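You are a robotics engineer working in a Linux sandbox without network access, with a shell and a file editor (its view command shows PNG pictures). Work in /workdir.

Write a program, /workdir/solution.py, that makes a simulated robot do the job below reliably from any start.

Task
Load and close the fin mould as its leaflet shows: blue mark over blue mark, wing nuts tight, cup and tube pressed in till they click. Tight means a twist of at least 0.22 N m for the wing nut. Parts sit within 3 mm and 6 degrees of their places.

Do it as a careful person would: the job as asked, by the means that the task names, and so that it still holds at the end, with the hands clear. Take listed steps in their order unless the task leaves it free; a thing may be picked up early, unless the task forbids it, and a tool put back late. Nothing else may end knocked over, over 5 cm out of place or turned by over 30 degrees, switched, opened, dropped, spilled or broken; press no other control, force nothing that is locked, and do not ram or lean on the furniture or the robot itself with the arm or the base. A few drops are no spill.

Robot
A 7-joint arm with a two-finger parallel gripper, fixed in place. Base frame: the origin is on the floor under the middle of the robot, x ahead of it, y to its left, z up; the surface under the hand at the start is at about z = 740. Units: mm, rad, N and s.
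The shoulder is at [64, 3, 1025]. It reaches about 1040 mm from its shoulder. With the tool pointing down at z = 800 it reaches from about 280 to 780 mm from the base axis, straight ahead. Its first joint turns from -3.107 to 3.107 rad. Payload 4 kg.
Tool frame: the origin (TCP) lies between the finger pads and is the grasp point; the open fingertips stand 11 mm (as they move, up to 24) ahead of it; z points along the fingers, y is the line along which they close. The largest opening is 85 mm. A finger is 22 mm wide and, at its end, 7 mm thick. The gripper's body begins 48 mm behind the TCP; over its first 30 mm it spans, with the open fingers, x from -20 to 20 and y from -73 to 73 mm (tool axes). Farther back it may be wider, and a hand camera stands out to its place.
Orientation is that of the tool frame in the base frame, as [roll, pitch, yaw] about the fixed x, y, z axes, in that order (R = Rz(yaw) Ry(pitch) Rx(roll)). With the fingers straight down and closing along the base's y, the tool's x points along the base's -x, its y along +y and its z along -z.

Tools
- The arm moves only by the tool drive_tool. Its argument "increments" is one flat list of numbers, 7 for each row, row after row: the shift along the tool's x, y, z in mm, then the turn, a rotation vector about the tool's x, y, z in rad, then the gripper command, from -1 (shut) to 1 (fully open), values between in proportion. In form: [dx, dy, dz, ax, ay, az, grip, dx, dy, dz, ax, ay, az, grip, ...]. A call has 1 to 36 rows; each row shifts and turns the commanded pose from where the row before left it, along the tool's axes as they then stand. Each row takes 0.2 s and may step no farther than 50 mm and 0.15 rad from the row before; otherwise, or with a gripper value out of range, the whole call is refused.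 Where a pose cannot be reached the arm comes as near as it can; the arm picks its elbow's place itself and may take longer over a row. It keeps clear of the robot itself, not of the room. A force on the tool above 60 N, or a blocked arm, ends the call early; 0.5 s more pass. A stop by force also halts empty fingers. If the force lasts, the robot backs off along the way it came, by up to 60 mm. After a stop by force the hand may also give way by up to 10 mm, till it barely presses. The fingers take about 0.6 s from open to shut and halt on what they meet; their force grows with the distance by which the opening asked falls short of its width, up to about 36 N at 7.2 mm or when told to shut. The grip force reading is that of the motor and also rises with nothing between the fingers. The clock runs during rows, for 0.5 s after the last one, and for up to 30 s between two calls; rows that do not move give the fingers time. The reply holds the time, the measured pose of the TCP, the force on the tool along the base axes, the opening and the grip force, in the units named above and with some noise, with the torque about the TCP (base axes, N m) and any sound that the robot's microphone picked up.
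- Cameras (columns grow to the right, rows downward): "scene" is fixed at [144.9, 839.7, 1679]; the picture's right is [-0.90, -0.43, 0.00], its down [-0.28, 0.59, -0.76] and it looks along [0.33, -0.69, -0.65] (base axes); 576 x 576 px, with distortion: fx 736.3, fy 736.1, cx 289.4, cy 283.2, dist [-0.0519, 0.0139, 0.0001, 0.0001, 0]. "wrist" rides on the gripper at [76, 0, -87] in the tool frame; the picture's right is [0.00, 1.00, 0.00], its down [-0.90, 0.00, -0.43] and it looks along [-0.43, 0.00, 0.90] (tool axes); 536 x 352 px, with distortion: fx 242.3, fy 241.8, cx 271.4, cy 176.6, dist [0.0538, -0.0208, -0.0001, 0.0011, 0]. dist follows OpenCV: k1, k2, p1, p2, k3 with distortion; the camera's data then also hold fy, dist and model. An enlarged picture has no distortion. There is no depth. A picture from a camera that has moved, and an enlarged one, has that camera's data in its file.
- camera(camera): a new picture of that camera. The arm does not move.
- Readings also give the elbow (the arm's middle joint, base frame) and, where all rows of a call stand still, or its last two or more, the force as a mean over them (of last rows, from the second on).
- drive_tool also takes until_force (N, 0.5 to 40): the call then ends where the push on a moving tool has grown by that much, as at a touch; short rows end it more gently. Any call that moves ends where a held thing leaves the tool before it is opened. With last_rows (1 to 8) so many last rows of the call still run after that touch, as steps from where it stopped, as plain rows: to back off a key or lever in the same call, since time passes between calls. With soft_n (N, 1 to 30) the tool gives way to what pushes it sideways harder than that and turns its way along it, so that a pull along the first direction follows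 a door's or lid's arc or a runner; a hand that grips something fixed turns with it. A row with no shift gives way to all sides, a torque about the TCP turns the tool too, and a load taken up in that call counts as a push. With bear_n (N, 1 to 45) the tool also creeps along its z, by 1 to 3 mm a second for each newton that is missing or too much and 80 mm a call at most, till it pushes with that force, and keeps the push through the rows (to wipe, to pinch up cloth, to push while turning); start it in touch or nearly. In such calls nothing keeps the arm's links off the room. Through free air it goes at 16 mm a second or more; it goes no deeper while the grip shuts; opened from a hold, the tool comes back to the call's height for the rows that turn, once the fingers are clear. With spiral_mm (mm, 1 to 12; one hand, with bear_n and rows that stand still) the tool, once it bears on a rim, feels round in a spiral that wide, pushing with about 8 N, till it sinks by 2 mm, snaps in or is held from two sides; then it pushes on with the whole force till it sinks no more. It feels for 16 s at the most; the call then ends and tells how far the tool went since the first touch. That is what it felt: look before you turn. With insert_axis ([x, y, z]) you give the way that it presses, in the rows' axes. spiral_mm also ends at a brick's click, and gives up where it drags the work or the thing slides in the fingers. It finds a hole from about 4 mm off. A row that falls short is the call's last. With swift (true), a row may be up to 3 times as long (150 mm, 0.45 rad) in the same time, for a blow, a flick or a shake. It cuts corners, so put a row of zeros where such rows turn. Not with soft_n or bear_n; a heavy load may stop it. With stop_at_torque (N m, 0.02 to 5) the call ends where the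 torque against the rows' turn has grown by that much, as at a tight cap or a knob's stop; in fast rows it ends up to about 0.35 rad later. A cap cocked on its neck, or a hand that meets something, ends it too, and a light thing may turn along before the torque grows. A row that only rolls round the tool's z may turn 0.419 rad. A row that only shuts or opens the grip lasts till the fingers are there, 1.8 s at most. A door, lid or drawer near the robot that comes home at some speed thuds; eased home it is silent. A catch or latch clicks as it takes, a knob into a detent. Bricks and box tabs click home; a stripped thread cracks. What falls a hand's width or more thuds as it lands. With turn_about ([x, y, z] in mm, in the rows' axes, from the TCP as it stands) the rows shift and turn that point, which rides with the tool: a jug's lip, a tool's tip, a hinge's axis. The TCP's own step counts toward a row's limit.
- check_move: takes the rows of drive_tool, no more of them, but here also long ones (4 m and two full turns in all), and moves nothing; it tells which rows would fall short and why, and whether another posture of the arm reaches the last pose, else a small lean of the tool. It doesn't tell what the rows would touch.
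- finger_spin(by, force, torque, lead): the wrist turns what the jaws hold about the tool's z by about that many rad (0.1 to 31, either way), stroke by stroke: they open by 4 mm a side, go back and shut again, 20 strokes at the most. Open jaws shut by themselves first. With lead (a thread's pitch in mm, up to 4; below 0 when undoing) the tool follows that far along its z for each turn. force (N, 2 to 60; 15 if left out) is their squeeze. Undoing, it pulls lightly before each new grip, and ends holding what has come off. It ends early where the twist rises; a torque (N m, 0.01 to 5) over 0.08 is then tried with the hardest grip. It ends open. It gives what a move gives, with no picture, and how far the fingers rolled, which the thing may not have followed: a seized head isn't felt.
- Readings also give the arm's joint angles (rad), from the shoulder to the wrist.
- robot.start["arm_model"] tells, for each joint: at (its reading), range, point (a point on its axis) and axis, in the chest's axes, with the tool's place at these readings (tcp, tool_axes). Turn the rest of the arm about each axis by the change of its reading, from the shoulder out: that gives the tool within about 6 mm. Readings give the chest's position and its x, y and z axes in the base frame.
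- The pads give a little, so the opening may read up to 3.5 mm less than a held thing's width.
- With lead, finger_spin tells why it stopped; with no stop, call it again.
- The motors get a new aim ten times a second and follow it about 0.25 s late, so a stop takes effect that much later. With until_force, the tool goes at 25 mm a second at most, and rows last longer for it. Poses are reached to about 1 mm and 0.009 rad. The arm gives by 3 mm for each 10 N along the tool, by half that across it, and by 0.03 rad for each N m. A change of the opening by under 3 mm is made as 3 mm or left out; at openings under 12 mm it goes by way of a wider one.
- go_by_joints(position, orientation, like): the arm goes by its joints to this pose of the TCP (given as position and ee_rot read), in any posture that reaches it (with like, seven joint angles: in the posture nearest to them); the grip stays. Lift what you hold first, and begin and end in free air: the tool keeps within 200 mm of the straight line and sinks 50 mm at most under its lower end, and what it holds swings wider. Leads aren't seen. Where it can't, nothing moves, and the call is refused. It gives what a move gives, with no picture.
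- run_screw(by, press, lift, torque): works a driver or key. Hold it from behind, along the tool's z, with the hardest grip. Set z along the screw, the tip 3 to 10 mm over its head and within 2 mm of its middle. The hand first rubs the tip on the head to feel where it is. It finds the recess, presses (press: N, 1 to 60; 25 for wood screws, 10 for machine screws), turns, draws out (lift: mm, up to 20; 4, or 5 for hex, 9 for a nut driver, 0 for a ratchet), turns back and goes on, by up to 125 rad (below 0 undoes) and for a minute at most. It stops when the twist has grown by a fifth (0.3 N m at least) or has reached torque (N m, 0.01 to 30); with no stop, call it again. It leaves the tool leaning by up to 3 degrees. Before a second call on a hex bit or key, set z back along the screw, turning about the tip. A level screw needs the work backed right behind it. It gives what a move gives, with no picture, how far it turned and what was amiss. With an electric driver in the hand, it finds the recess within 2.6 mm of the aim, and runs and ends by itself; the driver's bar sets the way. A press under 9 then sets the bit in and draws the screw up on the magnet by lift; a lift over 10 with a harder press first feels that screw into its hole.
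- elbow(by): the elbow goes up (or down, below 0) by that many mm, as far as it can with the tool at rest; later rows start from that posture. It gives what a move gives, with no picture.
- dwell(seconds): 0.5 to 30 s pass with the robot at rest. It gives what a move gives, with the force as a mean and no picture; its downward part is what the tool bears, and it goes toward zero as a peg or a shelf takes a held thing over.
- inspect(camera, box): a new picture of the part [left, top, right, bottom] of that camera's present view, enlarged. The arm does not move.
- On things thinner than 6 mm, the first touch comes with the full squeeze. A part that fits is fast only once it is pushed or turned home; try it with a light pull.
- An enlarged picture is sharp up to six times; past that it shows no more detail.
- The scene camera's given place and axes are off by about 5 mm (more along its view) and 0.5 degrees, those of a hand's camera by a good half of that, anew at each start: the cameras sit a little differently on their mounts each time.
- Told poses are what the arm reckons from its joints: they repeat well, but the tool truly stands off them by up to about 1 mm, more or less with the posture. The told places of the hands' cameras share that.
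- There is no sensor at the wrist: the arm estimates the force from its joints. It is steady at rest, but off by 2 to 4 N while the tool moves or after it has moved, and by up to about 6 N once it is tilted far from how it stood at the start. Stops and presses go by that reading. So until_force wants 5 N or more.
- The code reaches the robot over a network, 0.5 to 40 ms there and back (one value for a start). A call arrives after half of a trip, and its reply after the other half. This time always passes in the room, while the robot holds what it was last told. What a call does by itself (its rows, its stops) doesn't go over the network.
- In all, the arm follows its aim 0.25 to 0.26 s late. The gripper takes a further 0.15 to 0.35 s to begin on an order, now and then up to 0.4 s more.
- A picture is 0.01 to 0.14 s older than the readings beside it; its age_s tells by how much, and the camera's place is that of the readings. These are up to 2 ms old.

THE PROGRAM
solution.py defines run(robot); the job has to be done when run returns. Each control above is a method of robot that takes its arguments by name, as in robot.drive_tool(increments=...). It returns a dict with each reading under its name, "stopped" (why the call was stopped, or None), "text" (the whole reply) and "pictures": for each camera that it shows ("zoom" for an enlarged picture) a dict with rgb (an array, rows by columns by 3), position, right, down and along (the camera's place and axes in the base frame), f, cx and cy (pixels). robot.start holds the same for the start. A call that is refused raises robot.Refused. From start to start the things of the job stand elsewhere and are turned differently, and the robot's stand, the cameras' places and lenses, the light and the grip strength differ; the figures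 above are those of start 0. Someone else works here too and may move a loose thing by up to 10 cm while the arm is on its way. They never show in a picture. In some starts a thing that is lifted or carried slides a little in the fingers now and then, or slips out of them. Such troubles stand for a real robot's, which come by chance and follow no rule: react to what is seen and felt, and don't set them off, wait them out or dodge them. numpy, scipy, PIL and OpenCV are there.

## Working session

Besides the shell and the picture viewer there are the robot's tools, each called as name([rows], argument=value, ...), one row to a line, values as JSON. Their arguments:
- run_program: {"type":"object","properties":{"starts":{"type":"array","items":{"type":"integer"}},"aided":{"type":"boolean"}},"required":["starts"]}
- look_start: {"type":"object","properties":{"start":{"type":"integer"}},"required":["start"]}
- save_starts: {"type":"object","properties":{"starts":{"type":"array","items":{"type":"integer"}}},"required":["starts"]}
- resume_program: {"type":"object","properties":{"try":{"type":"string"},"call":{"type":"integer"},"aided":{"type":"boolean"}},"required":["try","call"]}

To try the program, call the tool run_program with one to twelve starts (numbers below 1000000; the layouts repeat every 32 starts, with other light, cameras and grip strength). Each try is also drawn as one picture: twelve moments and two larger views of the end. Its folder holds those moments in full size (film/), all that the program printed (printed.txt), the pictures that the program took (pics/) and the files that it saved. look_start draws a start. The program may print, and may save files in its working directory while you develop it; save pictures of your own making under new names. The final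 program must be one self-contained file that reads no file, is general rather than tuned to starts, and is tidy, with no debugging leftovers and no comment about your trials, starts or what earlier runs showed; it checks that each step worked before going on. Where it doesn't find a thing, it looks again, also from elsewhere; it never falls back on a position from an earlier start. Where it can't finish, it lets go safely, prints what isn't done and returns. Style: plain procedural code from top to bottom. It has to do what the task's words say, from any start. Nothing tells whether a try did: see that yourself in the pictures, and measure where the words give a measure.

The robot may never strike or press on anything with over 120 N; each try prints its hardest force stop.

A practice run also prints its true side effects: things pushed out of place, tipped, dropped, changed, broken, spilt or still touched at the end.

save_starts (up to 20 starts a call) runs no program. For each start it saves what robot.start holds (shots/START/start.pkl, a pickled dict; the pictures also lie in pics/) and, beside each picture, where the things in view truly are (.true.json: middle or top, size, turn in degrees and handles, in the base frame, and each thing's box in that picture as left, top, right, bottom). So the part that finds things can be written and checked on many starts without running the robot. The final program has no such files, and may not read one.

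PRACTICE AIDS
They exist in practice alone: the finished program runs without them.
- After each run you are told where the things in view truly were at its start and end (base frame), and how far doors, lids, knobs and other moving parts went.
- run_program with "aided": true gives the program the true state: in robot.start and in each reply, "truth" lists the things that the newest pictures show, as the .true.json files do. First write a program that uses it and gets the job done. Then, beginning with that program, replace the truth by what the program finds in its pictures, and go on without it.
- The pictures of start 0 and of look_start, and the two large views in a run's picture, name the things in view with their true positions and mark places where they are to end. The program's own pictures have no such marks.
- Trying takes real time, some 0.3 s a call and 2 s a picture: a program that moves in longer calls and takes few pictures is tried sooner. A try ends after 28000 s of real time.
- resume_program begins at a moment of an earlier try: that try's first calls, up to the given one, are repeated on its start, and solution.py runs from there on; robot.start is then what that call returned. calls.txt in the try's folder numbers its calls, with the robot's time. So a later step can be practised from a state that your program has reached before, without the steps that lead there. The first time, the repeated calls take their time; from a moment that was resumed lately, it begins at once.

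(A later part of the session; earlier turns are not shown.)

```bash
cd /workdir && cat src/c_fit.py src/d_world.py
```

```text
# ---------------------------------------------------------------- pictures and fitting

OPPONENT = np.array([[0.33, 0.33, 0.33], [1.9, -1.9, 0], [0.95, 0.95, -1.9]], np.float32)


def make_view(picture, tool, width, held=()):
    """A picture with its camera, and with the fingers and held thing that hide parts of it."""
    fingers = shape([block(*box) + block(*[(-1, 1)] * 3) for box in hand_boxes(width)[:9]])
    return Bag(rgb=picture['rgb'], told=tool @ lens.nominal, f=picture['f'],
               centre=np.array([picture['cx'], picture['cy']]), size=np.array(picture['rgb'].shape[1::-1]),
               screens=[(fingers, tool), *held], masks={})


@lru_cache(14)
def tones(view):
    """Brightness as a share of the light round about, and two colour differences as shares of brightness."""
    image = cv2.GaussianBlur(cv2.transform(view.rgb.astype(np.float32), OPPONENT), (0, 0), 1.0)
    light = image[..., 0]
    return image / np.dstack([cv2.blur(light, (61, 61)) + 20, light + 25, light + 25])


def camera_of(view):
    return view.told @ lens.mount


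def project(view, points):
    seen = apply(inv(camera_of(view)), points)
    return view.centre + view.f * lens.scale * seen[..., :2] / np.maximum(seen[..., 2:], 1)


def cast(view, pixels, z):
    """Where the rays through these pixels meet the level z."""
    C = camera_of(view)
    flat = (np.asarray(pixels, float) - view.centre) / (view.f * lens.scale)
    rays = flat @ C[:3, :2].T + C[:3, 2]
    return C[:3, 3] + rays * (z - C[2, 3]) / rays[..., 2:]


def within(view, pixels, border=3):
    return ((pixels > border) & (pixels < view.size - 1 - border)).all(-1)


def pixels_per_mm(view, point):
    return view.f / max(apply(inv(view.told), point)[2], 50)


def sample(image, pixels):
    return cv2.remap(image, pixels.astype(np.float32), None, cv2.INTER_LINEAR, borderMode=cv2.BORDER_REPLICATE)


def hidden(eye, points, screens):
    """Which points lie behind or inside any solid of the screens."""
    gone = np.zeros(len(points), bool)
    for form, T in screens:
        back = inv(T)
        start, ends = apply(back, eye), apply(back, points)
        for planes in form.planes:
            a = planes[:, :3] @ start + planes[:, 3] + 0.15
            b = ends @ planes[:, :3].T + planes[:, 3] + 0.15
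            crossing = a / np.where(a == b, 1e-9, a - b)
            enter = np.where(a > b, crossing, 0).max(1)
            leave = np.where(a < b, crossing, 2).min(1)
            gone |= (enter < leave) & (norm(ends - start) * (1 - enter) > 2.5)
    return gone


def edges(form, T, view, screens=()):
    """Points on the edges that a shape at T shows in the view, and the edges' normals there."""
    eye = camera_of(view)[:3, 3]
    lines = list(form.marks)
    for solid in form.solids:
        hull = cv2.convexHull(project(view, apply(T, solid)).astype(np.float32), returnPoints=False)
        lines.append(along(solid[hull.ravel()], form.spacing))
    points = apply(T, np.vstack([line[0] for line in lines]))
    ways = np.vstack([line[1] for line in lines]) @ T[:3, :3].T
    pixels = project(view, points)
    normals = unit(project(view, points + 0.1 * ways) - pixels)[:, ::-1] * (1, -1)
    shown = within(view, pixels)
    shown[shown] = ~hidden(eye, points[shown], [(form, T), *view.screens, *screens])
    return points[shown], normals[shown]


@lru_cache(24)
def edge_field(view, blur):
    """Strength (0 to 1) and doubled direction of the colour edges, seen at this scale in pixels."""
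    smooth = cv2.GaussianBlur(tones(view), (0, 0), blur) if blur > 1 else tones(view)
    right, down = (cv2.Sobel(smooth, -1, *order, ksize=1, scale=blur / 2) for order in ((1, 0), (0, 1)))
    xx, yy, xy = (np.einsum('ijk,ijk->ij', a, b) for a, b in ((right, right), (down, down), (right, down)))
    return np.dstack([xx - yy, 2 * xy]) / (xx + yy + 0.025 ** 2)[..., None]


def agreement(form, T, views, shifts, blur, screens=()):
    """How well the pictures show the shape's edges (about 0 to 1), for each shift of T."""
    total, count = np.zeros(len(shifts)), 0
    for view in views:
        points, normals = edges(form, T, view, screens)
        if len(points):
            field = edge_field(view, max(1.0, round(2 * blur * pixels_per_mm(view, points[0])) / 2))
            doubled = np.stack([normals[:, 0] ** 2 - normals[:, 1] ** 2, 2 * normals.prod(1)], 1)
            total += np.einsum('spc,pc->s', sample(field, project(view, points + shifts[:, None])), doubled)
            count += len(points)
    return total / (count + 10)


def quality(form, T, views, screens=()):
    return agreement(form, T, views, np.zeros((1, 3)), 0.35, screens)[0]


def slide_search(form, guesses, views, reach, step, screens=()):
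    """Each guess, slid sideways to where it agrees best with the pictures; the best come first."""
    line = np.arange(-reach, reach + step / 2, step)
    shifts = block(line, line, [0])
    found = []
    for T in guesses:
        scores = agreement(form, T, views, shifts, 0.6 * step, screens) - 0.004 * norm(shifts)
        found.append((scores.max(), pose(shifts[scores.argmax()]) @ T))
    return [T for _, T in sorted(found, key=lambda item: -item[0])]


def snap(view, points, normals, window):
    """Offset in pixels from each point to the nearest strong edge along its normal, and a weight."""
    reach = max(window * pixels_per_mm(view, points[0]), 2.0)
    steps = np.linspace(-reach, reach, 2 * int(min(reach, 12) * 2) + 1)
    lines = project(view, points)[:, None] + steps[None, :, None] * normals[:, None]
    half = normals[:, None] * max(0.75, reach / 12)
    slope = norm(sample(tones(view), lines + half) - sample(tones(view), lines - half))
    peaks = (slope[:, 1:-1] >= slope[:, :-2]) & (slope[:, 1:-1] > slope[:, 2:])
    best = (peaks * np.sqrt(slope[:, 1:-1]) * np.exp(-(steps[1:-1] / reach) ** 2)).argmax(1)
    rows = np.arange(len(points))
    a, b, c = (slope[rows, best + k] for k in range(3))
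    offset = steps[best + 1] + (steps[1] - steps[0]) * (a - c) / np.minimum(2 * (a - 2 * b + c), -1e-6)
    return offset, peaks[rows, best] * b ** 2 / (b ** 2 + 0.06 ** 2)


def refine(form, T, views, leeway, windows=(2, 1.2, 0.7, 0.5), screens=(), axes=np.eye(3), calibrate=False):
    """Fit the pose T of a shape to the pictures.

    leeway tells how far it may be off along and about the axes.
    With calibrate, the camera's mount and focal length are fitted too.
    """
    pivot = pose(apply(T, form.middle))
    pivot[:3, :3] = np.transpose(axes)
    leeway = np.array([*leeway, *([4, 4, 4, 0.01, 0.01, 0.01, 0.01] if calibrate else [])]) + 1e-6
    mount, scale = lens.mount, lens.scale

    def motion(x):
        if calibrate:
            lens.mount, lens.scale = mount @ pose(x[6:9], x[9:12]), scale * (1 + x[12])
        return pivot @ pose(x[:3], x[3:6]) @ inv(pivot)

    x = np.zeros(len(leeway))
    for window in windows:
        M = motion(x)
        pairs = []
        for view in views:
            points, normals = edges(form, M @ T, view, screens)
            if len(points):
                offset, weight = snap(view, points, normals, window)
                goal = project(view, points) + offset[:, None] * normals
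                pairs.append((view, apply(inv(M), points), normals / pixels_per_mm(view, points[0]), goal, weight))
        if not pairs:
            break

        def misses(x):
            M = motion(x)
            return np.concatenate([((project(view, apply(M, points)) - goal) * normals).sum(1)
                                   for view, points, normals, goal, _ in pairs])

        weight = np.concatenate([pair[4] for pair in pairs])
        miss = misses(x)
        slopes = np.stack([misses(x + nudge) - miss for nudge in np.diag(leeway * 1e-3)], 1) * 1e3
        step = np.zeros(len(x))
        for _ in range(5):
            trust = weight / (1 + ((miss + slopes @ step) / (0.4 * window)) ** 2) / 0.6 ** 2
            step = -np.linalg.solve(slopes.T * trust @ slopes + np.eye(len(x)), slopes.T @ (trust * miss) + x / leeway)
        x = x + step * leeway
    return motion(x) @ T


# ---------------------------------------------------------------- what stands where

MAP_CORNER, MAP_SIZE = np.array([50, -750]), np.array([1100, 1500])


def mould_kind():
    return 'closed' if any(step.kind == 'top' for step in world.done) else 'base'


def seated():
    """The parts that sit in the mould, each as (shape, pose)."""
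    return [(SHAPES[step.kind], world.mould @ step.seat) for step in world.done if step.kind != 'top']


def scenery(skip=None):
    """Everything known but the one thing to skip, each as (shape, pose)."""
    body = SHAPES['closed' if mould_kind() == 'closed' else 'hollow']
    mould = [] if world.mould is None else [(body, world.mould), *seated()]
    return mould + world.leaflet + world.obstacles + [(SHAPES[t.kind], t.T) for t in world.loose if t is not skip]


def around(T, form, skip=None):
    """The known things that are near enough to hide a part of this one."""
    middle = apply(T, form.middle)
    return [(other, at) for other, at in scenery(skip)
            if norm(apply(at, other.middle) - middle) < other.radius + form.radius + 40]


def height_map(things):
    """The height of the highest thing over each square millimetre of the bench."""
    heights = np.full(MAP_SIZE, BENCH, np.float32)
    for form, T in things:
        for solid, planes in zip(form.solids, form.planes):
            corners = apply(T, solid)
            outline = cv2.convexHull((corners[:, :2] - MAP_CORNER).round().astype(np.int32))[:, 0]
            low = np.clip(outline.min(0), 0, MAP_SIZE - 1)
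            inside = np.zeros(np.clip(outline.max(0) + 1, low + 1, MAP_SIZE) - low, np.uint8)
            cv2.fillConvexPoly(inside, np.ascontiguousarray((outline - low)[:, ::-1], np.int32), 1)
            cells = np.argwhere(inside) + low
            roofs = planes @ inv(T)
            roofs = roofs[roofs[:, 2] > 0.2]
            z = -((cells + MAP_CORNER) @ roofs[:, :2].T + roofs[:, 3]) / roofs[:, 2]
            z = np.clip(z.min(1), corners[:, 2].min(), corners[:, 2].max())
            heights[tuple(cells.T)] = np.maximum(heights[tuple(cells.T)], z)
    return heights


def widened(heights, margin):
    return cv2.dilate(heights, cv2.getStructuringElement(cv2.MORPH_ELLIPSE, (2 * margin + 1,) * 2))


def height_at(heights, points):
    cells = np.clip((points[..., :2] - MAP_CORNER + 0.5).astype(int), 0, MAP_SIZE - 1)
    return heights[cells[..., 0], cells[..., 1]]


def headroom(heights, poses, points):
    """For each pose, how far the points that ride on it could sink before they meet something."""
    batches = (apply(some, points) for some in np.array_split(poses, len(poses) * len(points) // 100000 + 1))
    return np.concatenate([(placed[..., 2] - height_at(heights, placed)).min(-1) for placed in batches])


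# ---------------------------------------------------------------- finding things

def turns(count, tilt=np.eye(4), full=2 * np.pi):
    return [spin(full * i / count) @ tilt for i in range(count)]


def flips(*angles):
    return [spin(angle + half) for angle in angles for half in (0, np.pi)]


def tipped(count, *tilts, full=2 * np.pi):
    return [way for tilt in tilts for way in turns(count, lean(tilt), full)]


def propped(*angles):
    """The ways of a flat part that rests with one side on something."""
    tilts = [pose(turn=side * np.array(turn)) for side in (-1, 1)
             for turn in ((0.15, 0, 0), (0.35, 0, 0), (0, 0.1, 0), (0, 0.22, 0))]
    return [flip @ tilt for flip in flips(*angles) for tilt in tilts]


def looks(count, colour, areas, anchor, least, *rests):
    """count: how many the job has. colour, areas (square mm), anchor: the patch that gives one away, and where on
    it that lies. least: the quality that a true fit has. rests: groups of ways that it rests, the usual one first.
    """
    return Bag(count=count, colour=colour, areas=areas, anchor=anchor, least=least, rests=rests)


SQUARE = (-0.05, 0, 0.05)
NUT_ON_SIDE = pose(turn=(2.06, 0, 0))
LOOKS = {
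    'base': looks(1, 'blue', (150, 800), (-45, -46.5, FACE), 0.55, flips(*SQUARE)),
    'closed': looks(1, 'blue', (150, 800), (-45, -46.5, LID), 0.55, flips(*SQUARE)),
    'top': looks(1, 'blue', (150, 800), (-45, -46.5, 18), 0.58, flips(*SQUARE), propped(*SQUARE)),
    'core': looks(1, 'green', (3000, 9000), (37, 5, 17), 0.58, flips(*np.linspace(-0.25, 0, 6)),
                  propped(-0.2, -0.12, -0.04)),
    'cup': looks(1, 'red', (400, 2200), (0, 0, 22), 0.6, tipped(24, 1.35, 1.57, 1.8), turns(1), tipped(1, np.pi),
                 tipped(16, 0.65, 1, 2.4)),
    'tube': looks(1, 'grey', (40, 1100), (0, 0, 38), 0.5, turns(1), tipped(36, np.pi / 2),
                  tipped(18, 0.3, 0.65, 1.1, 2.05)),
    'nut': looks(2, 'grey', (90, 1000), (0, 0, 7), 0.42, turns(12, full=np.pi), turns(24, NUT_ON_SIDE),
                 tipped(18, 0.82) + tipped(9, np.pi, full=np.pi),
                 [turn @ pose(turn=(tilt, 0, 0)) for turn in turns(16) for tilt in (0.5, 1.1, 1.6, 2.6)]),
    'bush': looks(2, 'brass', (25, 420), (0, 0, 15), 0.52, turns(1), tipped(12, np.pi / 2, full=np.pi),
                  tipped(12, 0.7)),
    'dowel': looks(2, 'grey', (14, 420), (0, 0, 35), 0.44, turns(1), tipped(18, np.pi / 2, full=np.pi),
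                   tipped(14, 0.5, 1.1)),
}


def colour_mask(view, colour):
    if not view.masks:
        logs = np.log(cv2.GaussianBlur(view.rgb.astype(np.float32), (0, 0), 0.8) + 8)
        a, b = logs[..., 0] - logs[..., 1], logs[..., 1] - logs[..., 2]
        ground = cv2.medianBlur(np.clip(128 + 100 * (a + b), 0, 255).astype(np.uint8), 81) / 100 - 1.28
        pale = (abs(a) < 0.1) & (abs(b) < 0.14)
        view.masks.update(blue=(a < -0.3) & (b < -0.33), green=(a < -0.07) & (b > 0.13),
                          red=(a > 0.62) & (b < a - 0.45), brass=(b > 0.42) & (b > a + 0.3),
                          pale=pale, grey=pale & (abs(a + b - ground) > 0.11))
    return cv2.morphologyEx(view.masks[colour].astype(np.uint8), cv2.MORPH_OPEN, np.ones((2, 2), np.uint8))


def patches(views, colour, smallest, largest):
    """Patches of a colour on the bench; those seen most steeply come first."""
    found = []
    for view in views:
        for contour in cv2.findContours(colour_mask(view, colour), cv2.RETR_EXTERNAL, cv2.CHAIN_APPROX_NONE)[0]:
            outline = cast(view, contour[:, 0], BENCH)
            moments = cv2.moments(cv2.convexHull(outline[:, :2].astype(np.float32)))
            if smallest < moments['m00'] < largest:
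                place = np.array([moments['m10'] / moments['m00'], moments['m01'] / moments['m00'], BENCH])
                found.append(Bag(view=view, outline=outline, place=place, pixel=project(view, place),
                                 way=np.arctan2(2 * moments['mu11'], moments['mu20'] - moments['mu02']) / 2))
    return sorted(found, key=lambda patch: norm(patch.place - patch.view.told[:3, 3]))


def filling(kind, T, views):
    """How much more of its colour the pictures show inside the thing's outline than just outside."""
    shares = []
    for view in views:
        pixels = project(view, apply(T, SHAPES[kind].corners))
        if within(view, pixels).all():
            outline = along(cv2.convexHull(pixels.astype(np.float32))[:, 0], 2)[0]
            rings = outline.mean(0) + np.multiply.outer((0.3, 0.6, 1.6), outline - outline.mean(0))
            shares.append(sample(colour_mask(view, LOOKS[kind].colour), rings).mean(1) @ (0.5, 0.5, -1))
    return np.mean(shares or [0])


def find_leaflet(views):
    """The leaflet, as a wedge that leans back from the first long sharp border of its white."""
    points = np.zeros((0, 3))
    for patch in patches(views, 'pale', 3000, np.inf):
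        sharp = norm(sample(edge_field(patch.view, 1.5), project(patch.view, patch.outline)[None])[0]) > 0.6
        points = np.vstack([points, patch.outline[sharp]])
    points = points[(points[:, 0] > 550) & (abs(points[:, 1] - 50) < 400)]
    lines = []
    for angle in np.arange(-0.6, 0.6, 0.015):
        local = apply(spin(-angle), points)
        for offset in np.unique(local[:, 0] // 4) * 4:
            run = np.unique(local[abs(local[:, 0] - offset) < 4, 1] // 5) * 5
            if len(run) >= 16:
                run = max((run[(run >= first) & (run < first + 430)] for first in run), key=len)
                lines.append(Bag(length=len(run), angle=angle, offset=offset, ends=np.percentile(run, (2, 98))))
    if not lines:
        return []
    longest = max(lines, key=lambda line: line.length)
    foot = min((line for line in lines if line.angle == longest.angle and line.length > 0.6 * longest.length),
               key=lambda line: line.offset)
    spare = max(15, 435 - np.ptp(foot.ends))
    wedge = [(x, y, z) for x, z in ((0, 0), (0, 8), (125, 270), (200, 0)) for y in foot.ends + (-spare, spare)]
    return [(shape([np.array(wedge)]), spin(foot.angle) @ pose((foot.offset, 0, BENCH)))]


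def rested(form, turn, floor):
    """The shape, turned so, with its lowest point on that floor."""
    return pose((0, 0, floor - apply(turn, form.corners)[:, 2].min())) @ turn


def upright(T):
    return T[2, 2] > 0.999


def best_fit(kind, guesses, views, reach, step, screens=(), slack=0.0):
    """The best of the guesses, fitted to the pictures, and its quality."""
    form = SHAPES[kind]
    middle = apply(guesses[0], form.middle)
    views = [v for v in views if within(v, project(v, middle), -0.5 * form.radius * pixels_per_mm(v, middle))]
    corners = apply(guesses[0], form.corners)
    views.sort(key=lambda view: norm(middle - view.told[:3, 3]) - 500 * within(view, project(view, corners)).mean())
    pair = views[:1] + [view for view in views if norm(view.told[:3, 3] - views[0].told[:3, 3]) > 20][:1]
    fits = []
    for T in slide_search(form, guesses, pair, reach, step, screens)[:6 if kind == 'cup' else 3]:
        plumb = upright(T) and not (kind in ('core', 'top') and slack > 2)
        leeway = (3, 3, slack, 0, 0, 0.1) if plumb else (3, 3, 2 + slack, 0.1, 0.1, 0.1)
        windows = (6, 4, 2, 1.2, 0.8) if form.radius > 50 else (2.5, 1.5, 1, 0.6)
        T = refine(form, T, views, leeway, windows, screens)
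        sunk = max(0, BENCH - 2 - apply(T, form.corners)[:, 2].min()) if world.first_views or not upright(T) else 0
        fits.append((quality(form, T, views, screens) - 0.05 * sunk, T))
    return max(fits, key=lambda fit: fit[0])


def covered(patch, flat_too):
    """Whether a known thing explains the patch. Large flat ones may be left out, since parts can lie on them."""
    things = [(Bag(planes=[planes for solid, planes in zip(form.solids, form.planes)
                           if flat_too or np.ptp(solid, axis=0).max() < 60]), T) for form, T in scenery()]
    return hidden(camera_of(patch.view)[:3, 3], patch.place[None], things + world.leaflet)[0]


def floors_under(patch, heights, rise):
    """The levels on which a thing may rest whose point, so high over them, shows in the patch."""
    levels = BENCH + np.array([0, 12, 17.5, FLOOR, FACE, LID])[:, None]
    spots = cast(patch.view, patch.pixel, levels + rise)
    near = height_at(heights, spots[:, None] + block((-4, 4), (-4, 4), [0]))
    return {BENCH, *levels[(abs(near - levels) < 2).any(1), 0]}


def search(kind, views, ways, floor=None, slack=0.0):
    """(quality, pose, patch) of all that may be such a thing on that floor, or else on whatever is under it."""
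    sort, form = LOOKS[kind], SHAPES[kind]
    anchor = sort.anchor if upright(ways[0]) or form.radius > 50 else form.middle
    reach, step = (21, 3) if form.radius > 50 else (7.5, 1.5)
    heights = height_map(scenery())
    found, tried = [], []
    for patch in patches(views, sort.colour, *sort.areas):
        if covered(patch, floor == BENCH):
            continue
        rests = [rested(form, spin(patch.way) @ way, 0) for way in ways]
        for level in [floor] if floor else floors_under(patch, heights, apply(rests[0], anchor)[2]):
            points = [apply(T, anchor) for T in rests]
            spots = [cast(patch.view, patch.pixel, level + point[2]) for point in points]
            if spots[0][0] > 260 and all(norm(spots[0] - other) > 5 for other in tried):
                tried.append(spots[0])
                guesses = [pose(spot - point) @ T for spot, point, T in zip(spots, points, rests)]
                found.append((*best_fit(kind, guesses, views, reach, step, around(guesses[0], form), slack), patch))
    return [fit for fit in found if fit[0] > 0.25]
```

```bash
cd /workdir && cat src/e_arm.py
```

```text
# ---------------------------------------------------------------- moving the arm

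DOWN = pose(turn=(np.pi, 0, 0))
STILL = [0.0] * 6


def note(reply):
    arm.reply, arm.width = reply, reply['grip_width']
    arm.tool = pose(reply['position'])
    arm.tool[:3, :3] = Rotation.from_euler('xyz', reply['ee_rot']).as_matrix()
    heard = ''.join(line for line in reply['text'].splitlines() if line.startswith('heard'))
    arm.clicked = (arm.clicked or 'snap' in heard or 'click' in heard) and 'pop' not in heard


def drive(rows, **guards):
    """Run the rows; tell whether one of the guards stopped them."""
    for first in range(0, len(rows), 36):
        increments = [float(value) for row in rows[first:first + 36] for value in (*row, arm.grip)]
        note(arm.robot.drive_tool(increments=increments, **guards))
        stop = arm.reply['stopped']
        if arm.held and ('left the tool' in (stop or '') or arm.width < arm.held.width - 4):
            kind, arm.held = arm.held.kind, None
            raise Trouble(f'the {kind} slipped out of the fingers')
        if stop and not guards:
            raise Trouble(stop)
        if stop or 'out of reach' in arm.reply['text']:
            return bool(stop)
    return False


def set_opening(width):
    arm.grip = float(np.clip(width / 42.5 - 1, -1, 1))


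def jaws(width):
    set_opening(width)
    drive([STILL])


def raised(T, by):
    return pose(UP * by) @ T


def rows_through(poses, step, turn_step=0.14):
    rows = []
    for A, B in zip(poses, poses[1:]):
        change = inv(A) @ B
        shift, turn = change[:3, 3], turn_of(change)
        count = int(max(norm(shift) / step, norm(turn) / turn_step)) + 1
        rows += [[*apply(pose(turn=-turn * i / count), shift / count), *turn / count] for i in range(count)]
    return rows


def glide(goal, step=12, **guards):
    return drive(rows_through([arm.tool, goal], step) + [STILL] * (not guards), **guards)


def off_by(goal):
    """How far the tool is from the goal, in mm at the fingers."""
    change = inv(arm.tool) @ goal
    return norm(change[:3, 3]) + 60 * norm(turn_of(change))


def settle(goal, tolerance=0.6):
    for _ in range(4):
        if off_by(goal) < tolerance:
            break
        glide(goal)


def lower(distance, force, step=3):
    """Go straight down till something pushes back; tell whether it did."""
    return glide(raised(arm.tool, -distance), step, until_force=force)


def swing(a, b):
    """The least turn that takes direction a to direction b."""
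    axis = np.cross(a, b)
    return unit(axis) * np.arctan2(norm(axis), a @ b)


def corner(a, b, opposite):
    """The angle between the sides a and b of a triangle."""
    return np.arccos(np.clip((a ** 2 + b ** 2 - opposite ** 2) / (2 * a * b), -1, 1))


def posture(poses):
    """With the elbow up: the wrist's distance from the shoulder, and its angles.

    The hand is turned to a side round the forearm, bent off the forearm's line, and rolled round its own.
    """
    line = apply(poses, (0, 0, -arm.hand)) - arm.shoulder
    stretch, left = norm(line), unit(np.cross(UP, line))
    dip = corner(arm.fore, stretch, arm.upper)[..., None]
    forearm = np.cos(dip) * unit(line) - np.sin(dip) * np.cross(unit(line), left)
    R = np.stack([np.cross(left, forearm), left, forearm], -2) @ poses[..., :3, :3]
    return Bag(stretch=stretch, side=bearing(R[..., 2]), bend=np.arccos(np.clip(R[..., 2, 2], -1, 1)),
               roll=bearing(R[..., 2, :]))


def pose_with(place, side, bend, roll):
    """The tool pose at this place that has the elbow up and the wrist at these angles."""
    hand = pose(UP * arm.fore) @ spin(side) @ lean(bend) @ spin(np.pi - roll) @ pose(UP * arm.hand)
    (x, y, z), line = hand[:3, 3], place - arm.shoulder
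    out = np.sqrt(max(1, norm(line[:2]) ** 2 - y ** 2))
    pitch = np.arctan2(out, line[2]) + corner(np.hypot(x, z), np.hypot(out, line[2]), arm.upper) - np.arctan2(x, z)
    T = spin(bearing(line) - np.arctan2(y, out)) @ lean(pitch) @ hand
    T[:3, 3] = place
    return T


def sweep(goal, step):
    """Poses straight to the goal. The wrist's angles change evenly, which keeps them off their stops."""
    start, end = (np.array([*T[:3, 3], posture(T).side, posture(T).bend, posture(T).roll]) for T in (arm.tool, goal))
    rolled = arm.reply['joint angles'][6]
    end[5] = start[5] + wrap(rolled + end[5] - start[5]) - rolled
    change = end - start
    count = int(max(norm(change[:3]) / step, norm(change[3:5]) / 0.09, abs(change[5]) / 0.13)) + 2
    return np.array([pose_with(state[:3], *state[3:]) for state in np.linspace(start, end, count)])


def hand_points(width):
    points = []
    for i, box in enumerate(hand_boxes(width)):
        spacing = 6 if i < 8 and i % 4 < 2 else 12 if i < 9 else 24
        grid = block(*(np.linspace(*ends, int(np.ceil(np.ptp(ends) / spacing)) + 1) for ends in box))
        points.append(grid[np.any([np.isin(grid[:, k], box[k]) for k in range(3)], 0)])
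    return np.vstack(points)


def load_points():
    if not arm.held:
        return np.zeros((0, 3))
    form = SHAPES[arm.held.kind]
    foot = form.solids[0].min(0), form.solids[0].max(0)
    sole = block(*(np.arange(foot[0][k], foot[1][k], 12) for k in (0, 1)), [foot[0][2]])
    return apply(arm.held.T, np.vstack([form.corners, sole[:len(sole) * (form.radius > 50)]]))


def route(goal, spare):
    """Rows to the goal that pass over everything on the way, with this spare height."""
    step = 16 if arm.held else 40
    poses = sweep(goal, step)
    heights = np.maximum(widened(height_map(scenery()), 12) + 9, BENCH + 24)
    points = np.vstack([hand_points(arm.width), hand_points(42.5 * (arm.grip + 1)), load_points()])
    need = np.maximum(0, spare - headroom(heights, poses, points))
    index = np.arange(len(poses))
    lifts = (need - 0.7 * step * np.maximum(0, abs(index[:, None] - index) - 1)).max(1)
    poses = [raised(T, lift) for T, lift in zip(poses, lifts)]
    rise = rows_through([arm.tool, poses[0]], 12) + [STILL] if lifts[0] > 0.5 else []
    sink = [STILL] + rows_through([poses[-1], goal], 10) if lifts[-1] > 0.5 else []
    return rise + rows_through(poses, 1.2 * step) + sink + [STILL]


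def unwind():
    """Go to a plain posture, elbow up, high over the middle of the bench."""
    home = np.array([520, 0, BENCH + 260])
    glide(raised(arm.tool, max(0, BENCH + 200 - arm.tool[2, 3])), 30)
    glide(pose((min(0, 600 - arm.tool[0, 3]), 0, 0)) @ arm.tool, 30)
    for _ in range(3):
        try:
            return note(arm.robot.go_by_joints(position=home.tolist(), orientation=[np.pi, 0, np.pi / 2],
                                               like=[0, 0.4, 0, 1.5, 0, 1.2, 1.5]))
        except arm.robot.Refused:
            plumb = pose(turn=swing(arm.tool[:3, 2], -UP)) @ arm.tool @ spin(0.7 * arm.reply['joint angles'][6])
            plumb[:3, 3] = home
            glide(plumb, 30)
            note(arm.robot.elbow(by=300))
    raise Trouble('the arm does not come to a plain posture')


def travel(goal, spare=0):
    plain = posture(arm.tool)
    if norm(wrap(np.subtract(arm.reply['joint angles'][5:], (plain.bend, plain.roll)))) > 0.5 and off_by(goal) > 50:
        note(arm.robot.elbow(by=300))
    if arm.reply['joint angles'][5] < 0 and not arm.held:
        unwind()
    drive(route(goal, spare))
    if off_by(goal) > 8 and norm(arm.reply['contact_force']) < 9:
        unwind()
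        drive(route(goal, spare))
    if off_by(goal) > 8:
        raise Trouble('the arm fell short of a pose')


# ---------------------------------------------------------------- planning grips and views

def strain(poses, roll=None):
    """How awkward the poses are for the arm; endless where it cannot take them and rise from them."""
    low, high = posture(poses), posture(raised(poses, 55))
    farthest, sharpest = np.maximum(low.stretch, high.stretch), np.maximum(low.bend, high.bend)
    limit = arm.upper + arm.fore - 7
    tilt = np.arccos(np.clip(-poses[..., 2, 2], -1, 1))
    cost = (tilt / 0.8) ** 2 + np.maximum(0, farthest - limit + 25) / 40
    cost += 2 * np.maximum(0, 0.7 - low.bend) + 3 * np.maximum(0, sharpest - 1.75)
    cost += 0.4 * np.maximum(0, abs(low.side) - 0.8)
    if roll is None:
        cost += 0.4 * (low.roll / 2.7) ** 6 + 0.04 * abs(low.roll - arm.reply['joint angles'][6])
    else:
        cost += 0.5 * abs(low.roll - roll)
    able = (farthest < limit) & (low.stretch > 255) & (low.bend > 0.35) & (sharpest < 1.97)
    return np.where(able & (abs(low.side) < 2.85) & (abs(low.roll) < 2.7) & (tilt < 1.2), cost, np.inf)


def danger_maps(things):
    """Height maps with growing margins, each with the price of coming into it."""
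    heights = height_map(things)
    return [(widened(heights, margin), price) for margin, price in ((2, np.inf), (5, 0.8), (10, 0.3))]


def pose_costs(poses, widths, maps, roll=None):
    """Strain, plus a price for coming near things with the hand at these openings."""
    cost = strain(poses, roll)
    points = np.vstack([hand_points(width) for width in widths])
    for some, (heights, price) in [(points[::15], maps[0])] + [(points, entry) for entry in maps]:
        left = np.isfinite(cost)
        if left.any():
            cost[left] += np.where(headroom(heights, poses[left], some) < 0.9, price, 0)
    return cost


def grip_choices(point, width, ways, pads, price=0.0, most=105):
    """Tool poses in a part's frame that put the point at each (across, depth) of the pads.

    The hand tilts about the pads by up to the most, in degrees.
    """
    choices = [(pose(point) @ way @ DOWN @ lean(tilt) @ pose((-across, 0, depth - tip(width))),
                price + 0.08 * abs(across) + 1.2 / depth)
               for way, tilt, (across, depth) in product(ways, np.radians(np.arange(-most, most + 1, 7.5)), pads)]
    return Bag(width=width, poses=np.array([T for T, _ in choices]), prices=np.array([p for _, p in choices]))


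def end_to_end(length, depth):
    """Grips on the two ends of a lying round part."""
    ways = [pose(turn=(side * np.pi / 2, 0, 0)) for side in (-1, 1)]
    return grip_choices((0, 0, length / 2), length, ways, [(across, depth) for across in (0, -9.5, 9.5)], 2.0, 0)


SHALLOW = [(0, 4), (-5, 4), (5, 4), (-8, 3), (8, 3)]
CORNER = [(-8.5, 2.3), (8.5, 2.3)]
DEEP = [(0, 12), (0, 7), (-5, 7), (5, 7)]
GRIPS = {
    'dowel': [grip_choices((0, 0, 29), 10, turns(1), DEEP + SHALLOW + CORNER), end_to_end(36, 3)],
    'bush': [grip_choices((0, 0, z), 14, turns(1), SHALLOW, price) for z, price in ((13.5, 0), (9, 0.3))]
    + [end_to_end(17, 5)],
    'core': [grip_choices((x, 0, 13.5), 56, turns(2), SHALLOW, price, 30) for x, price in ((28, 0), (12, 0.5))],
    'top': [grip_choices((2, 0, 36), 18, turns(2), DEEP, most=15)],
    'nut': [grip_choices((0, 0, 8.5), 15, turns(2), SHALLOW),
            grip_choices((0, 0, 15), 42, flips(np.pi / 2), DEEP + SHALLOW + CORNER, 1.0, 165)],
    'cup': [grip_choices((0, 0, 26), 31.6, turns(1), DEEP + SHALLOW[:1], most=150), end_to_end(40, 11)],
    'tube': [grip_choices((0, 0, z), 13, turns(1), DEEP + SHALLOW, price) for z, price in ((40, 0), (45, 0.2))]
    + [end_to_end(50, 4)],
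}
ROUND = ('dowel', 'bush', 'cup', 'tube')
SELF_RIGHTING = {'bush': [lean(-0.35), lean(0.35)], 'nut': [pose(turn=(side * 0.6, 0, 0)) for side in (-1, 1)]}


def grip_tables(thing, starts, goals, straight):
    """For each sort of grip and opening, the costs of its grips at each start and at each goal."""
    for grips in GRIPS[thing.kind][:1 if straight else None]:
        able = np.isfinite(strain(starts[:, None] @ grips.poses)).any(0)
        able &= (grips.poses[:, 2, 2] < -0.9999) | (not straight)
        tools = goals[:, None] @ grips.poses[able]
        places = pose_costs(tools, (grips.width, grips.width + 8), thing.there, 2.0 if straight else None)
        places += grips.prices[able] + np.maximum(0, -0.6 * tools[..., 2, 0])
        useful = np.isfinite(places).any(0)
        poses = grips.poses[able][useful]
        for gap, price in ((14, 0), (7, 0.6), (3, 1.5)) if useful.any() else ():
            picks = pose_costs(starts[:, None] @ poses, (grips.width, grips.width + gap), thing.here) + price
            yield Bag(poses=poses, width=grips.width, opening=grips.width + gap, picks=picks, places=places[:, useful])


def alike(kind, T, count):
    """The pose, and those that look the same since the part is round or has two like ends."""
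    if kind not in ROUND:
        return T[None]
    if abs(T[2, 2]) > 0.98:
        poses = T @ np.array(turns(count))
    else:
        poses = T @ spin(bearing(T[2, :3])) @ np.array(turns(4))
    if kind in ('dowel', 'bush') and not upright(T):
        poses = np.concatenate([poses, poses @ about(SHAPES[kind].middle, DOWN)])
    return poses


def plan(thing, goals, straight=False, onward=0.0):
    """The cheapest way to take the thing and bring it to one of the goals, each with its onward cost.

    straight asks for the fingers along the part's axis, with the wrist wound back for screwing.
    """
    starts = alike(thing.kind, thing.T, 24)
    best = Bag(cost=np.inf)
    for table in grip_tables(thing, starts, goals, straight):
        places = table.places + np.reshape(onward, (-1, 1))
        total = table.picks.min(0) + places.min(0)
        k = total.argmin()
        if total[k] < best.cost:
            best = Bag(cost=total[k], grip=table.poses[k], width=table.width, opening=table.opening,
                       start=starts[table.picks[:, k].argmin()], goal=goals[places[:, k].argmin()])
    return best


def room_map(thing, z):
    """How far it is from each spot to the nearest other thing that stands higher than z."""
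    return cv2.distanceTransform((height_map(scenery(thing)) <= z).astype(np.uint8), cv2.DIST_L2, 5)


def handy_places(thing, ways):
    """The thing, turned in these ways, on a few spots of free bench at an easy reach."""
    form = SHAPES[thing.kind]
    room = room_map(thing, BENCH)
    spots = block(np.arange(430, 660, 15), np.arange(-260, 400, 15), [BENCH])
    worth = np.minimum(height_at(room, spots), form.radius + 70) - 0.03 * norm(spots - thing.T[:3, 3])
    poses = []
    for _ in range(4):
        spot = spots[worth.argmax()]
        if not poses or height_at(room, spot) > form.radius + 15:
            rests = [rested(form, way, BENCH) for way in ways]
            poses += [pose((spot - apply(T, form.middle)) * (1, 1, 0)) @ T for T in rests]
        worth[norm(spots - spot) < 70] = -np.inf
    return np.array(poses)


def releases(thing, T):
    """The poses in which the thing may be let go so that it comes to rest at T."""
    if thing.kind in SELF_RIGHTING and upright(T) and not upright(thing.T):
        return np.array([rested(SHAPES[thing.kind], T @ tilt, BENCH) for tilt in SELF_RIGHTING[thing.kind]])
    return alike(thing.kind, T, 1)


def plan_via(thing, places, goals, straight=False):
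    """The cheapest way to put the thing at one of the places, from where it is to go on to a goal."""
    starts = np.concatenate([alike(thing.kind, T, 2) for T in places])
    onward = np.full(len(places), 99.0)
    for table in grip_tables(thing, starts, goals, straight):
        onward = np.minimum(onward, (table.picks + table.places.min(0)).reshape(len(places), -1).min(1))
    good = onward < onward.min() + 0.6
    stops = [releases(thing, T) for T in places[good]]
    return plan(thing, np.concatenate(stops), onward=np.repeat(onward[good] + 0.5, len(stops[0])))


def plan_move(thing, goals, straight, bias):
    """A way to a goal; where that, with the bias, costs much, maybe one to a handier place first."""
    form = SHAPES[thing.kind]
    thing.here = thing.there = danger_maps(scenery(thing))
    if thing.kind in ('top', 'nut'):
        thing.here = danger_maps(scenery(thing) + [(Bag(solids=form.solids[:1], planes=form.planes[:1]), thing.T)])
    ways = [plan(thing, goals, straight, bias)]
    standing = handy_places(thing, turns(24))
    if ways[0].cost > 3.2:
        ways.append(plan_via(thing, standing, goals, straight))
    if min(way.cost for way in ways) > 4.2 and not upright(thing.T) and form.radius < 50:
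        sides = [NUT_ON_SIDE, inv(NUT_ON_SIDE)] if thing.kind == 'nut' else [lean(np.pi / 2)]
        lying = [way for side in sides for way in turns(12, side)]
        stands = np.concatenate([releases(thing, T) for T in standing[::2]])
        ways.append(plan_via(thing, handy_places(thing, lying), stands))
    way = min(ways, key=lambda way: way.cost)
    way.direct = way is ways[0]
    return way


def vantage(point, sight):
    """An easy tool pose from which the camera has the point at these coordinates of its own."""
    seen = apply(lens.nominal, sight)
    poses = np.array([pose(point) @ spin(angle) @ DOWN @ lean(tilt) @ pose(-seen)
                      for angle, tilt in product(round_about(24), (0, -0.25, 0.25, -0.5, 0.5))])
    costs = pose_costs(raised(poses, -15), [arm.width], danger_maps(scenery()))
    if not np.isfinite(costs.min()):
        raise Trouble('no place to look from')
    return poses[costs.argmin()]
```

```bash
cd /workdir && cat src/f_look.py
```

```text
# ---------------------------------------------------------------- looking

def photo(box, with_load=True):
    picture = arm.robot.inspect(camera='wrist', box=[float(edge) for edge in box])['pictures']['zoom']
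    held = [(SHAPES[arm.held.kind], arm.tool @ arm.held.T)] if arm.held and with_load else []
    return make_view(picture, arm.tool, arm.width, held)


def look(point, radius, with_load=True):
    """An enlarged picture of what lies within the radius of the point."""
    seen = apply(inv(arm.tool @ lens.nominal @ lens.mount), point)
    depth = max(seen[2], 40)
    half = lens.size / 2 * np.clip(2 * radius * lens.f / depth / lens.size[1], 1 / 6, 1)
    middle = np.clip(lens.centre + lens.f * seen[:2] / depth, half, lens.size - half)
    return photo([*(middle - half), *(middle + half)], with_load)


def look_twice(point, radius, distance):
    """Pictures of the point from two sides."""
    set_opening(85)
    views = []
    for side in (-55, 55):
        travel(vantage(point, (side, -20, distance)))
        views.append(look(point, radius))
    return views


def scan():
    """Overlapping pictures of the whole bench; each scan looks from other places than the one before."""
    world.scans += 1
    heading, x = ((np.pi / 2, 550), (-np.pi / 2, 535), (np.pi / 2, 510))[(world.scans - 1) % 3]
    jaws(85)
    rows = np.linspace(-460, 460, 9)
    views = []
    for y in rows[::-1] if arm.tool[1, 3] > 0 else rows:
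        travel(pose((x - 30 * (abs(y) > 400), y, BENCH + 250)) @ spin(heading) @ DOWN)
        for left in (0, 0.245, 0.49):
            views.append(photo(np.array([left, 0.05, left + 0.51, 0.56]) * np.tile(lens.size, 2)))
    return views


def fit_mould(views, screens=()):
    """Fit the mould's pose anew, since it slides easily; tell whether the pictures bear it out."""
    form, screens = SHAPES[mould_kind()], [*screens, *seated()]
    guesses = [world.mould @ spin(angle) for angle in (0, -0.02, 0.02, -0.04, 0.04)]
    T = slide_search(form, guesses, views, 7.5, 1.5, screens)[0]
    T = refine(form, T, views, (2, 2, 0, 0, 0, 0.02), screens=screens)
    good = quality(form, T, views, screens) > 0.42
    if good:
        world.mould = T
    return good


def find_mould(views):
    if world.mould is not None and fit_mould(views):
        return
    world.mould = None
    sort = LOOKS[mould_kind()]
    fits = search(mould_kind(), views, sort.rests[0], BENCH, 5)
    score, T, _ = max(fits, key=lambda fit: fit[0], default=(0, None, None))
    if score < sort.least:
        raise Trouble('the mould is not to be seen')
    world.mould = raised(T, BENCH - T[2, 3])


def calibrate(views):
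    """Fit the camera's mount to pictures of the mould from several sides and heights."""
    middle = world.mould[:3, 3]
    heading = bearing(middle - arm.shoulder)
    views = list(views)
    for angle, end in ((2.2, -1), (0.8, 1), (-0.8, -1), (-2.2, 1)):
        point = apply(world.mould, (70 * end, 0, FACE))
        travel(raised(pose(point), 70) @ spin(heading + angle) @ DOWN)
        views += [look(point, 50), look(middle, 110)]
    for windows in ((8, 6, 4, 3, 2), (1.5, 1, 0.7)):
        world.mould = refine(SHAPES['base'], world.mould, views, (5, 5, 0, 0, 0, 0.05), windows, calibrate=True)
    if quality(SHAPES['base'], world.mould, views) < 0.55:
        raise Trouble('the camera does not agree with the mould')


def usual_floor(kind):
    return BENCH + 10 * (kind == 'tube')


def middle_of(thing):
    return apply(thing.T, SHAPES[thing.kind].middle)


def doubts(thing):
    """How often a thing at this spot has turned out not to be there."""
    return sum(norm(middle_of(thing) - spot) < 12 for spot in world.mirages)


def recheck(thing, views, reach, slack=0.0):
    """Fit a loose thing to fresh pictures; it may have been moved."""
    form = SHAPES[thing.kind]
    middle, screens = middle_of(thing), around(thing.T, form, thing)
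    angles = np.linspace(-0.5, 0.5, 7) if reach > 2 and (thing.kind == 'nut' or not upright(thing.T)) else [0]
    levels = slack * (np.arange(-3, 4) if len(angles) == 1 else np.arange(-1, 2))
    guesses = [raised(about(middle, spin(angle)) @ thing.T, z) for angle in angles for z in np.unique(levels)]
    _, T = best_fit(thing.kind, guesses, views, reach, 0.75, screens, slack)
    colourless = form.radius < 50 and not upright(T) and filling(thing.kind, T, views) < 0.2
    if min(quality(form, T, [view], screens) for view in views) < LOOKS[thing.kind].least - 0.08 + 0.12 * colourless:
        world.mirages.append(middle)
        raise Trouble(f'the {thing.kind} is not where it was')
    thing.T = T


def examine(thing):
    """Measure a thing from two sides unless it stands as it was laid out; give the pictures."""
    radius = SHAPES[thing.kind].radius
    if upright(thing.T) and not thing.moved:
        return []
    views = look_twice(middle_of(thing), radius + 14, 175 + radius / 2)
    recheck(thing, views, 6, 3)
    return views


def borne_out(thing):
    try:
        examine(thing)
    except Trouble:
        return False
    return True


def novelty(kind, T, patch, views):
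    """How much better these pictures show the thing than the first ones, in which it may be a stain or clutter."""
    spots = (patch.outline + patch.place) / 2
    stains = [sample(colour_mask(view, LOOKS[kind].colour), project(view, spots)[None]).mean()
              for view in world.first_views if within(view, project(view, spots)).all()]
    before = max(filling(kind, T, world.first_views), np.mean(stains or [0]))
    return 0.5 * (filling(kind, T, views) - before) - 0.7 * max(0, quality(SHAPES[kind], T, world.first_views))


def collect(kind, views):
    """Note the things of this kind that are still missing.

    After the first survey they may have fallen anywhere. Then what was not there at first, and lies near the
    last mishap, is the more likely.
    """
    sort, form = LOOKS[kind], SHAPES[kind]
    missing = sort.count - sum(thing.kind == kind for thing in world.loose + world.done)
    if missing < 1:
        return
    fits = [(0.1, *fit) for fit in search(kind, views, sort.rests[0], usual_floor(kind))]
    for ways in sort.rests if world.first_views else ():
        leaning = ways is sort.rests[-1] and form.radius < 50
        fits += [(-0.1 * leaning, *fit) for fit in search(kind, views, ways, slack=1)]
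    heights = height_map(scenery())
    ranked = []
    for bonus, score, T, patch in fits:
        thing = Bag(kind=kind, T=T, moved=bool(world.first_views))
        odds = bonus - 0.2 * doubts(thing)
        if world.first_views:
            score += max(novelty(kind, T, patch, views), 0 if bonus > 0 else -1)
            odds -= 0.0004 * norm(middle_of(thing) - world.mishap)
        buried = height_at(heights, middle_of(thing)) > middle_of(thing)[2] + 5
        if score > sort.least and not buried:
            ranked.append((score + odds, thing))
    tried = []
    for _, thing in sorted(ranked, key=lambda fit: -fit[0]):
        apart = all(norm(middle_of(other) - middle_of(thing)) > 10 for other in world.loose + tried)
        if missing and apart and len(tried) < 5:
            tried.append(thing)
            if not world.first_views or borne_out(thing):
                world.loose.append(thing)
                missing -= 1


def find_block(views):
    """The drilled block is found by the tube that stands in it."""
    for thing in list(world.loose):
        if thing.kind == 'tube' and upright(thing.T) and abs(thing.T[2, 3] - usual_floor('tube')) < 2:
            guesses = [raised(thing.T, -10) @ turn @ pose((-18, 0, 0)) for turn in turns(90)]
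            score, T = best_fit('block', guesses, views, 3, 3)
            if score > 0.35:
                world.loose.append(Bag(kind='block', T=T))


def survey():
    """Look over the whole bench and note afresh where everything is."""
    views = scan()
    world.leaflet = find_leaflet(views)
    known, world.loose = world.loose, []
    find_mould(views)
    if not world.first_views:
        collect('top', views)
        calibrate(views)
        world.loose = []
    for thing in known:
        screens = around(thing.T, SHAPES[thing.kind])
        score, thing.T = best_fit(thing.kind, [thing.T], views, 3, 1.5, screens)
        if score > (LOOKS[thing.kind].least - 0.05 if thing.kind in LOOKS else 0.3) and not doubts(thing):
            world.loose.append(thing)
    for kind in ('top', 'core', 'cup', 'tube', 'nut', 'bush', 'dowel'):
        collect(kind, views)
        if kind == 'tube' and all(thing.kind != 'block' for thing in world.loose):
            find_block(views)
    world.first_views = world.first_views or views
```

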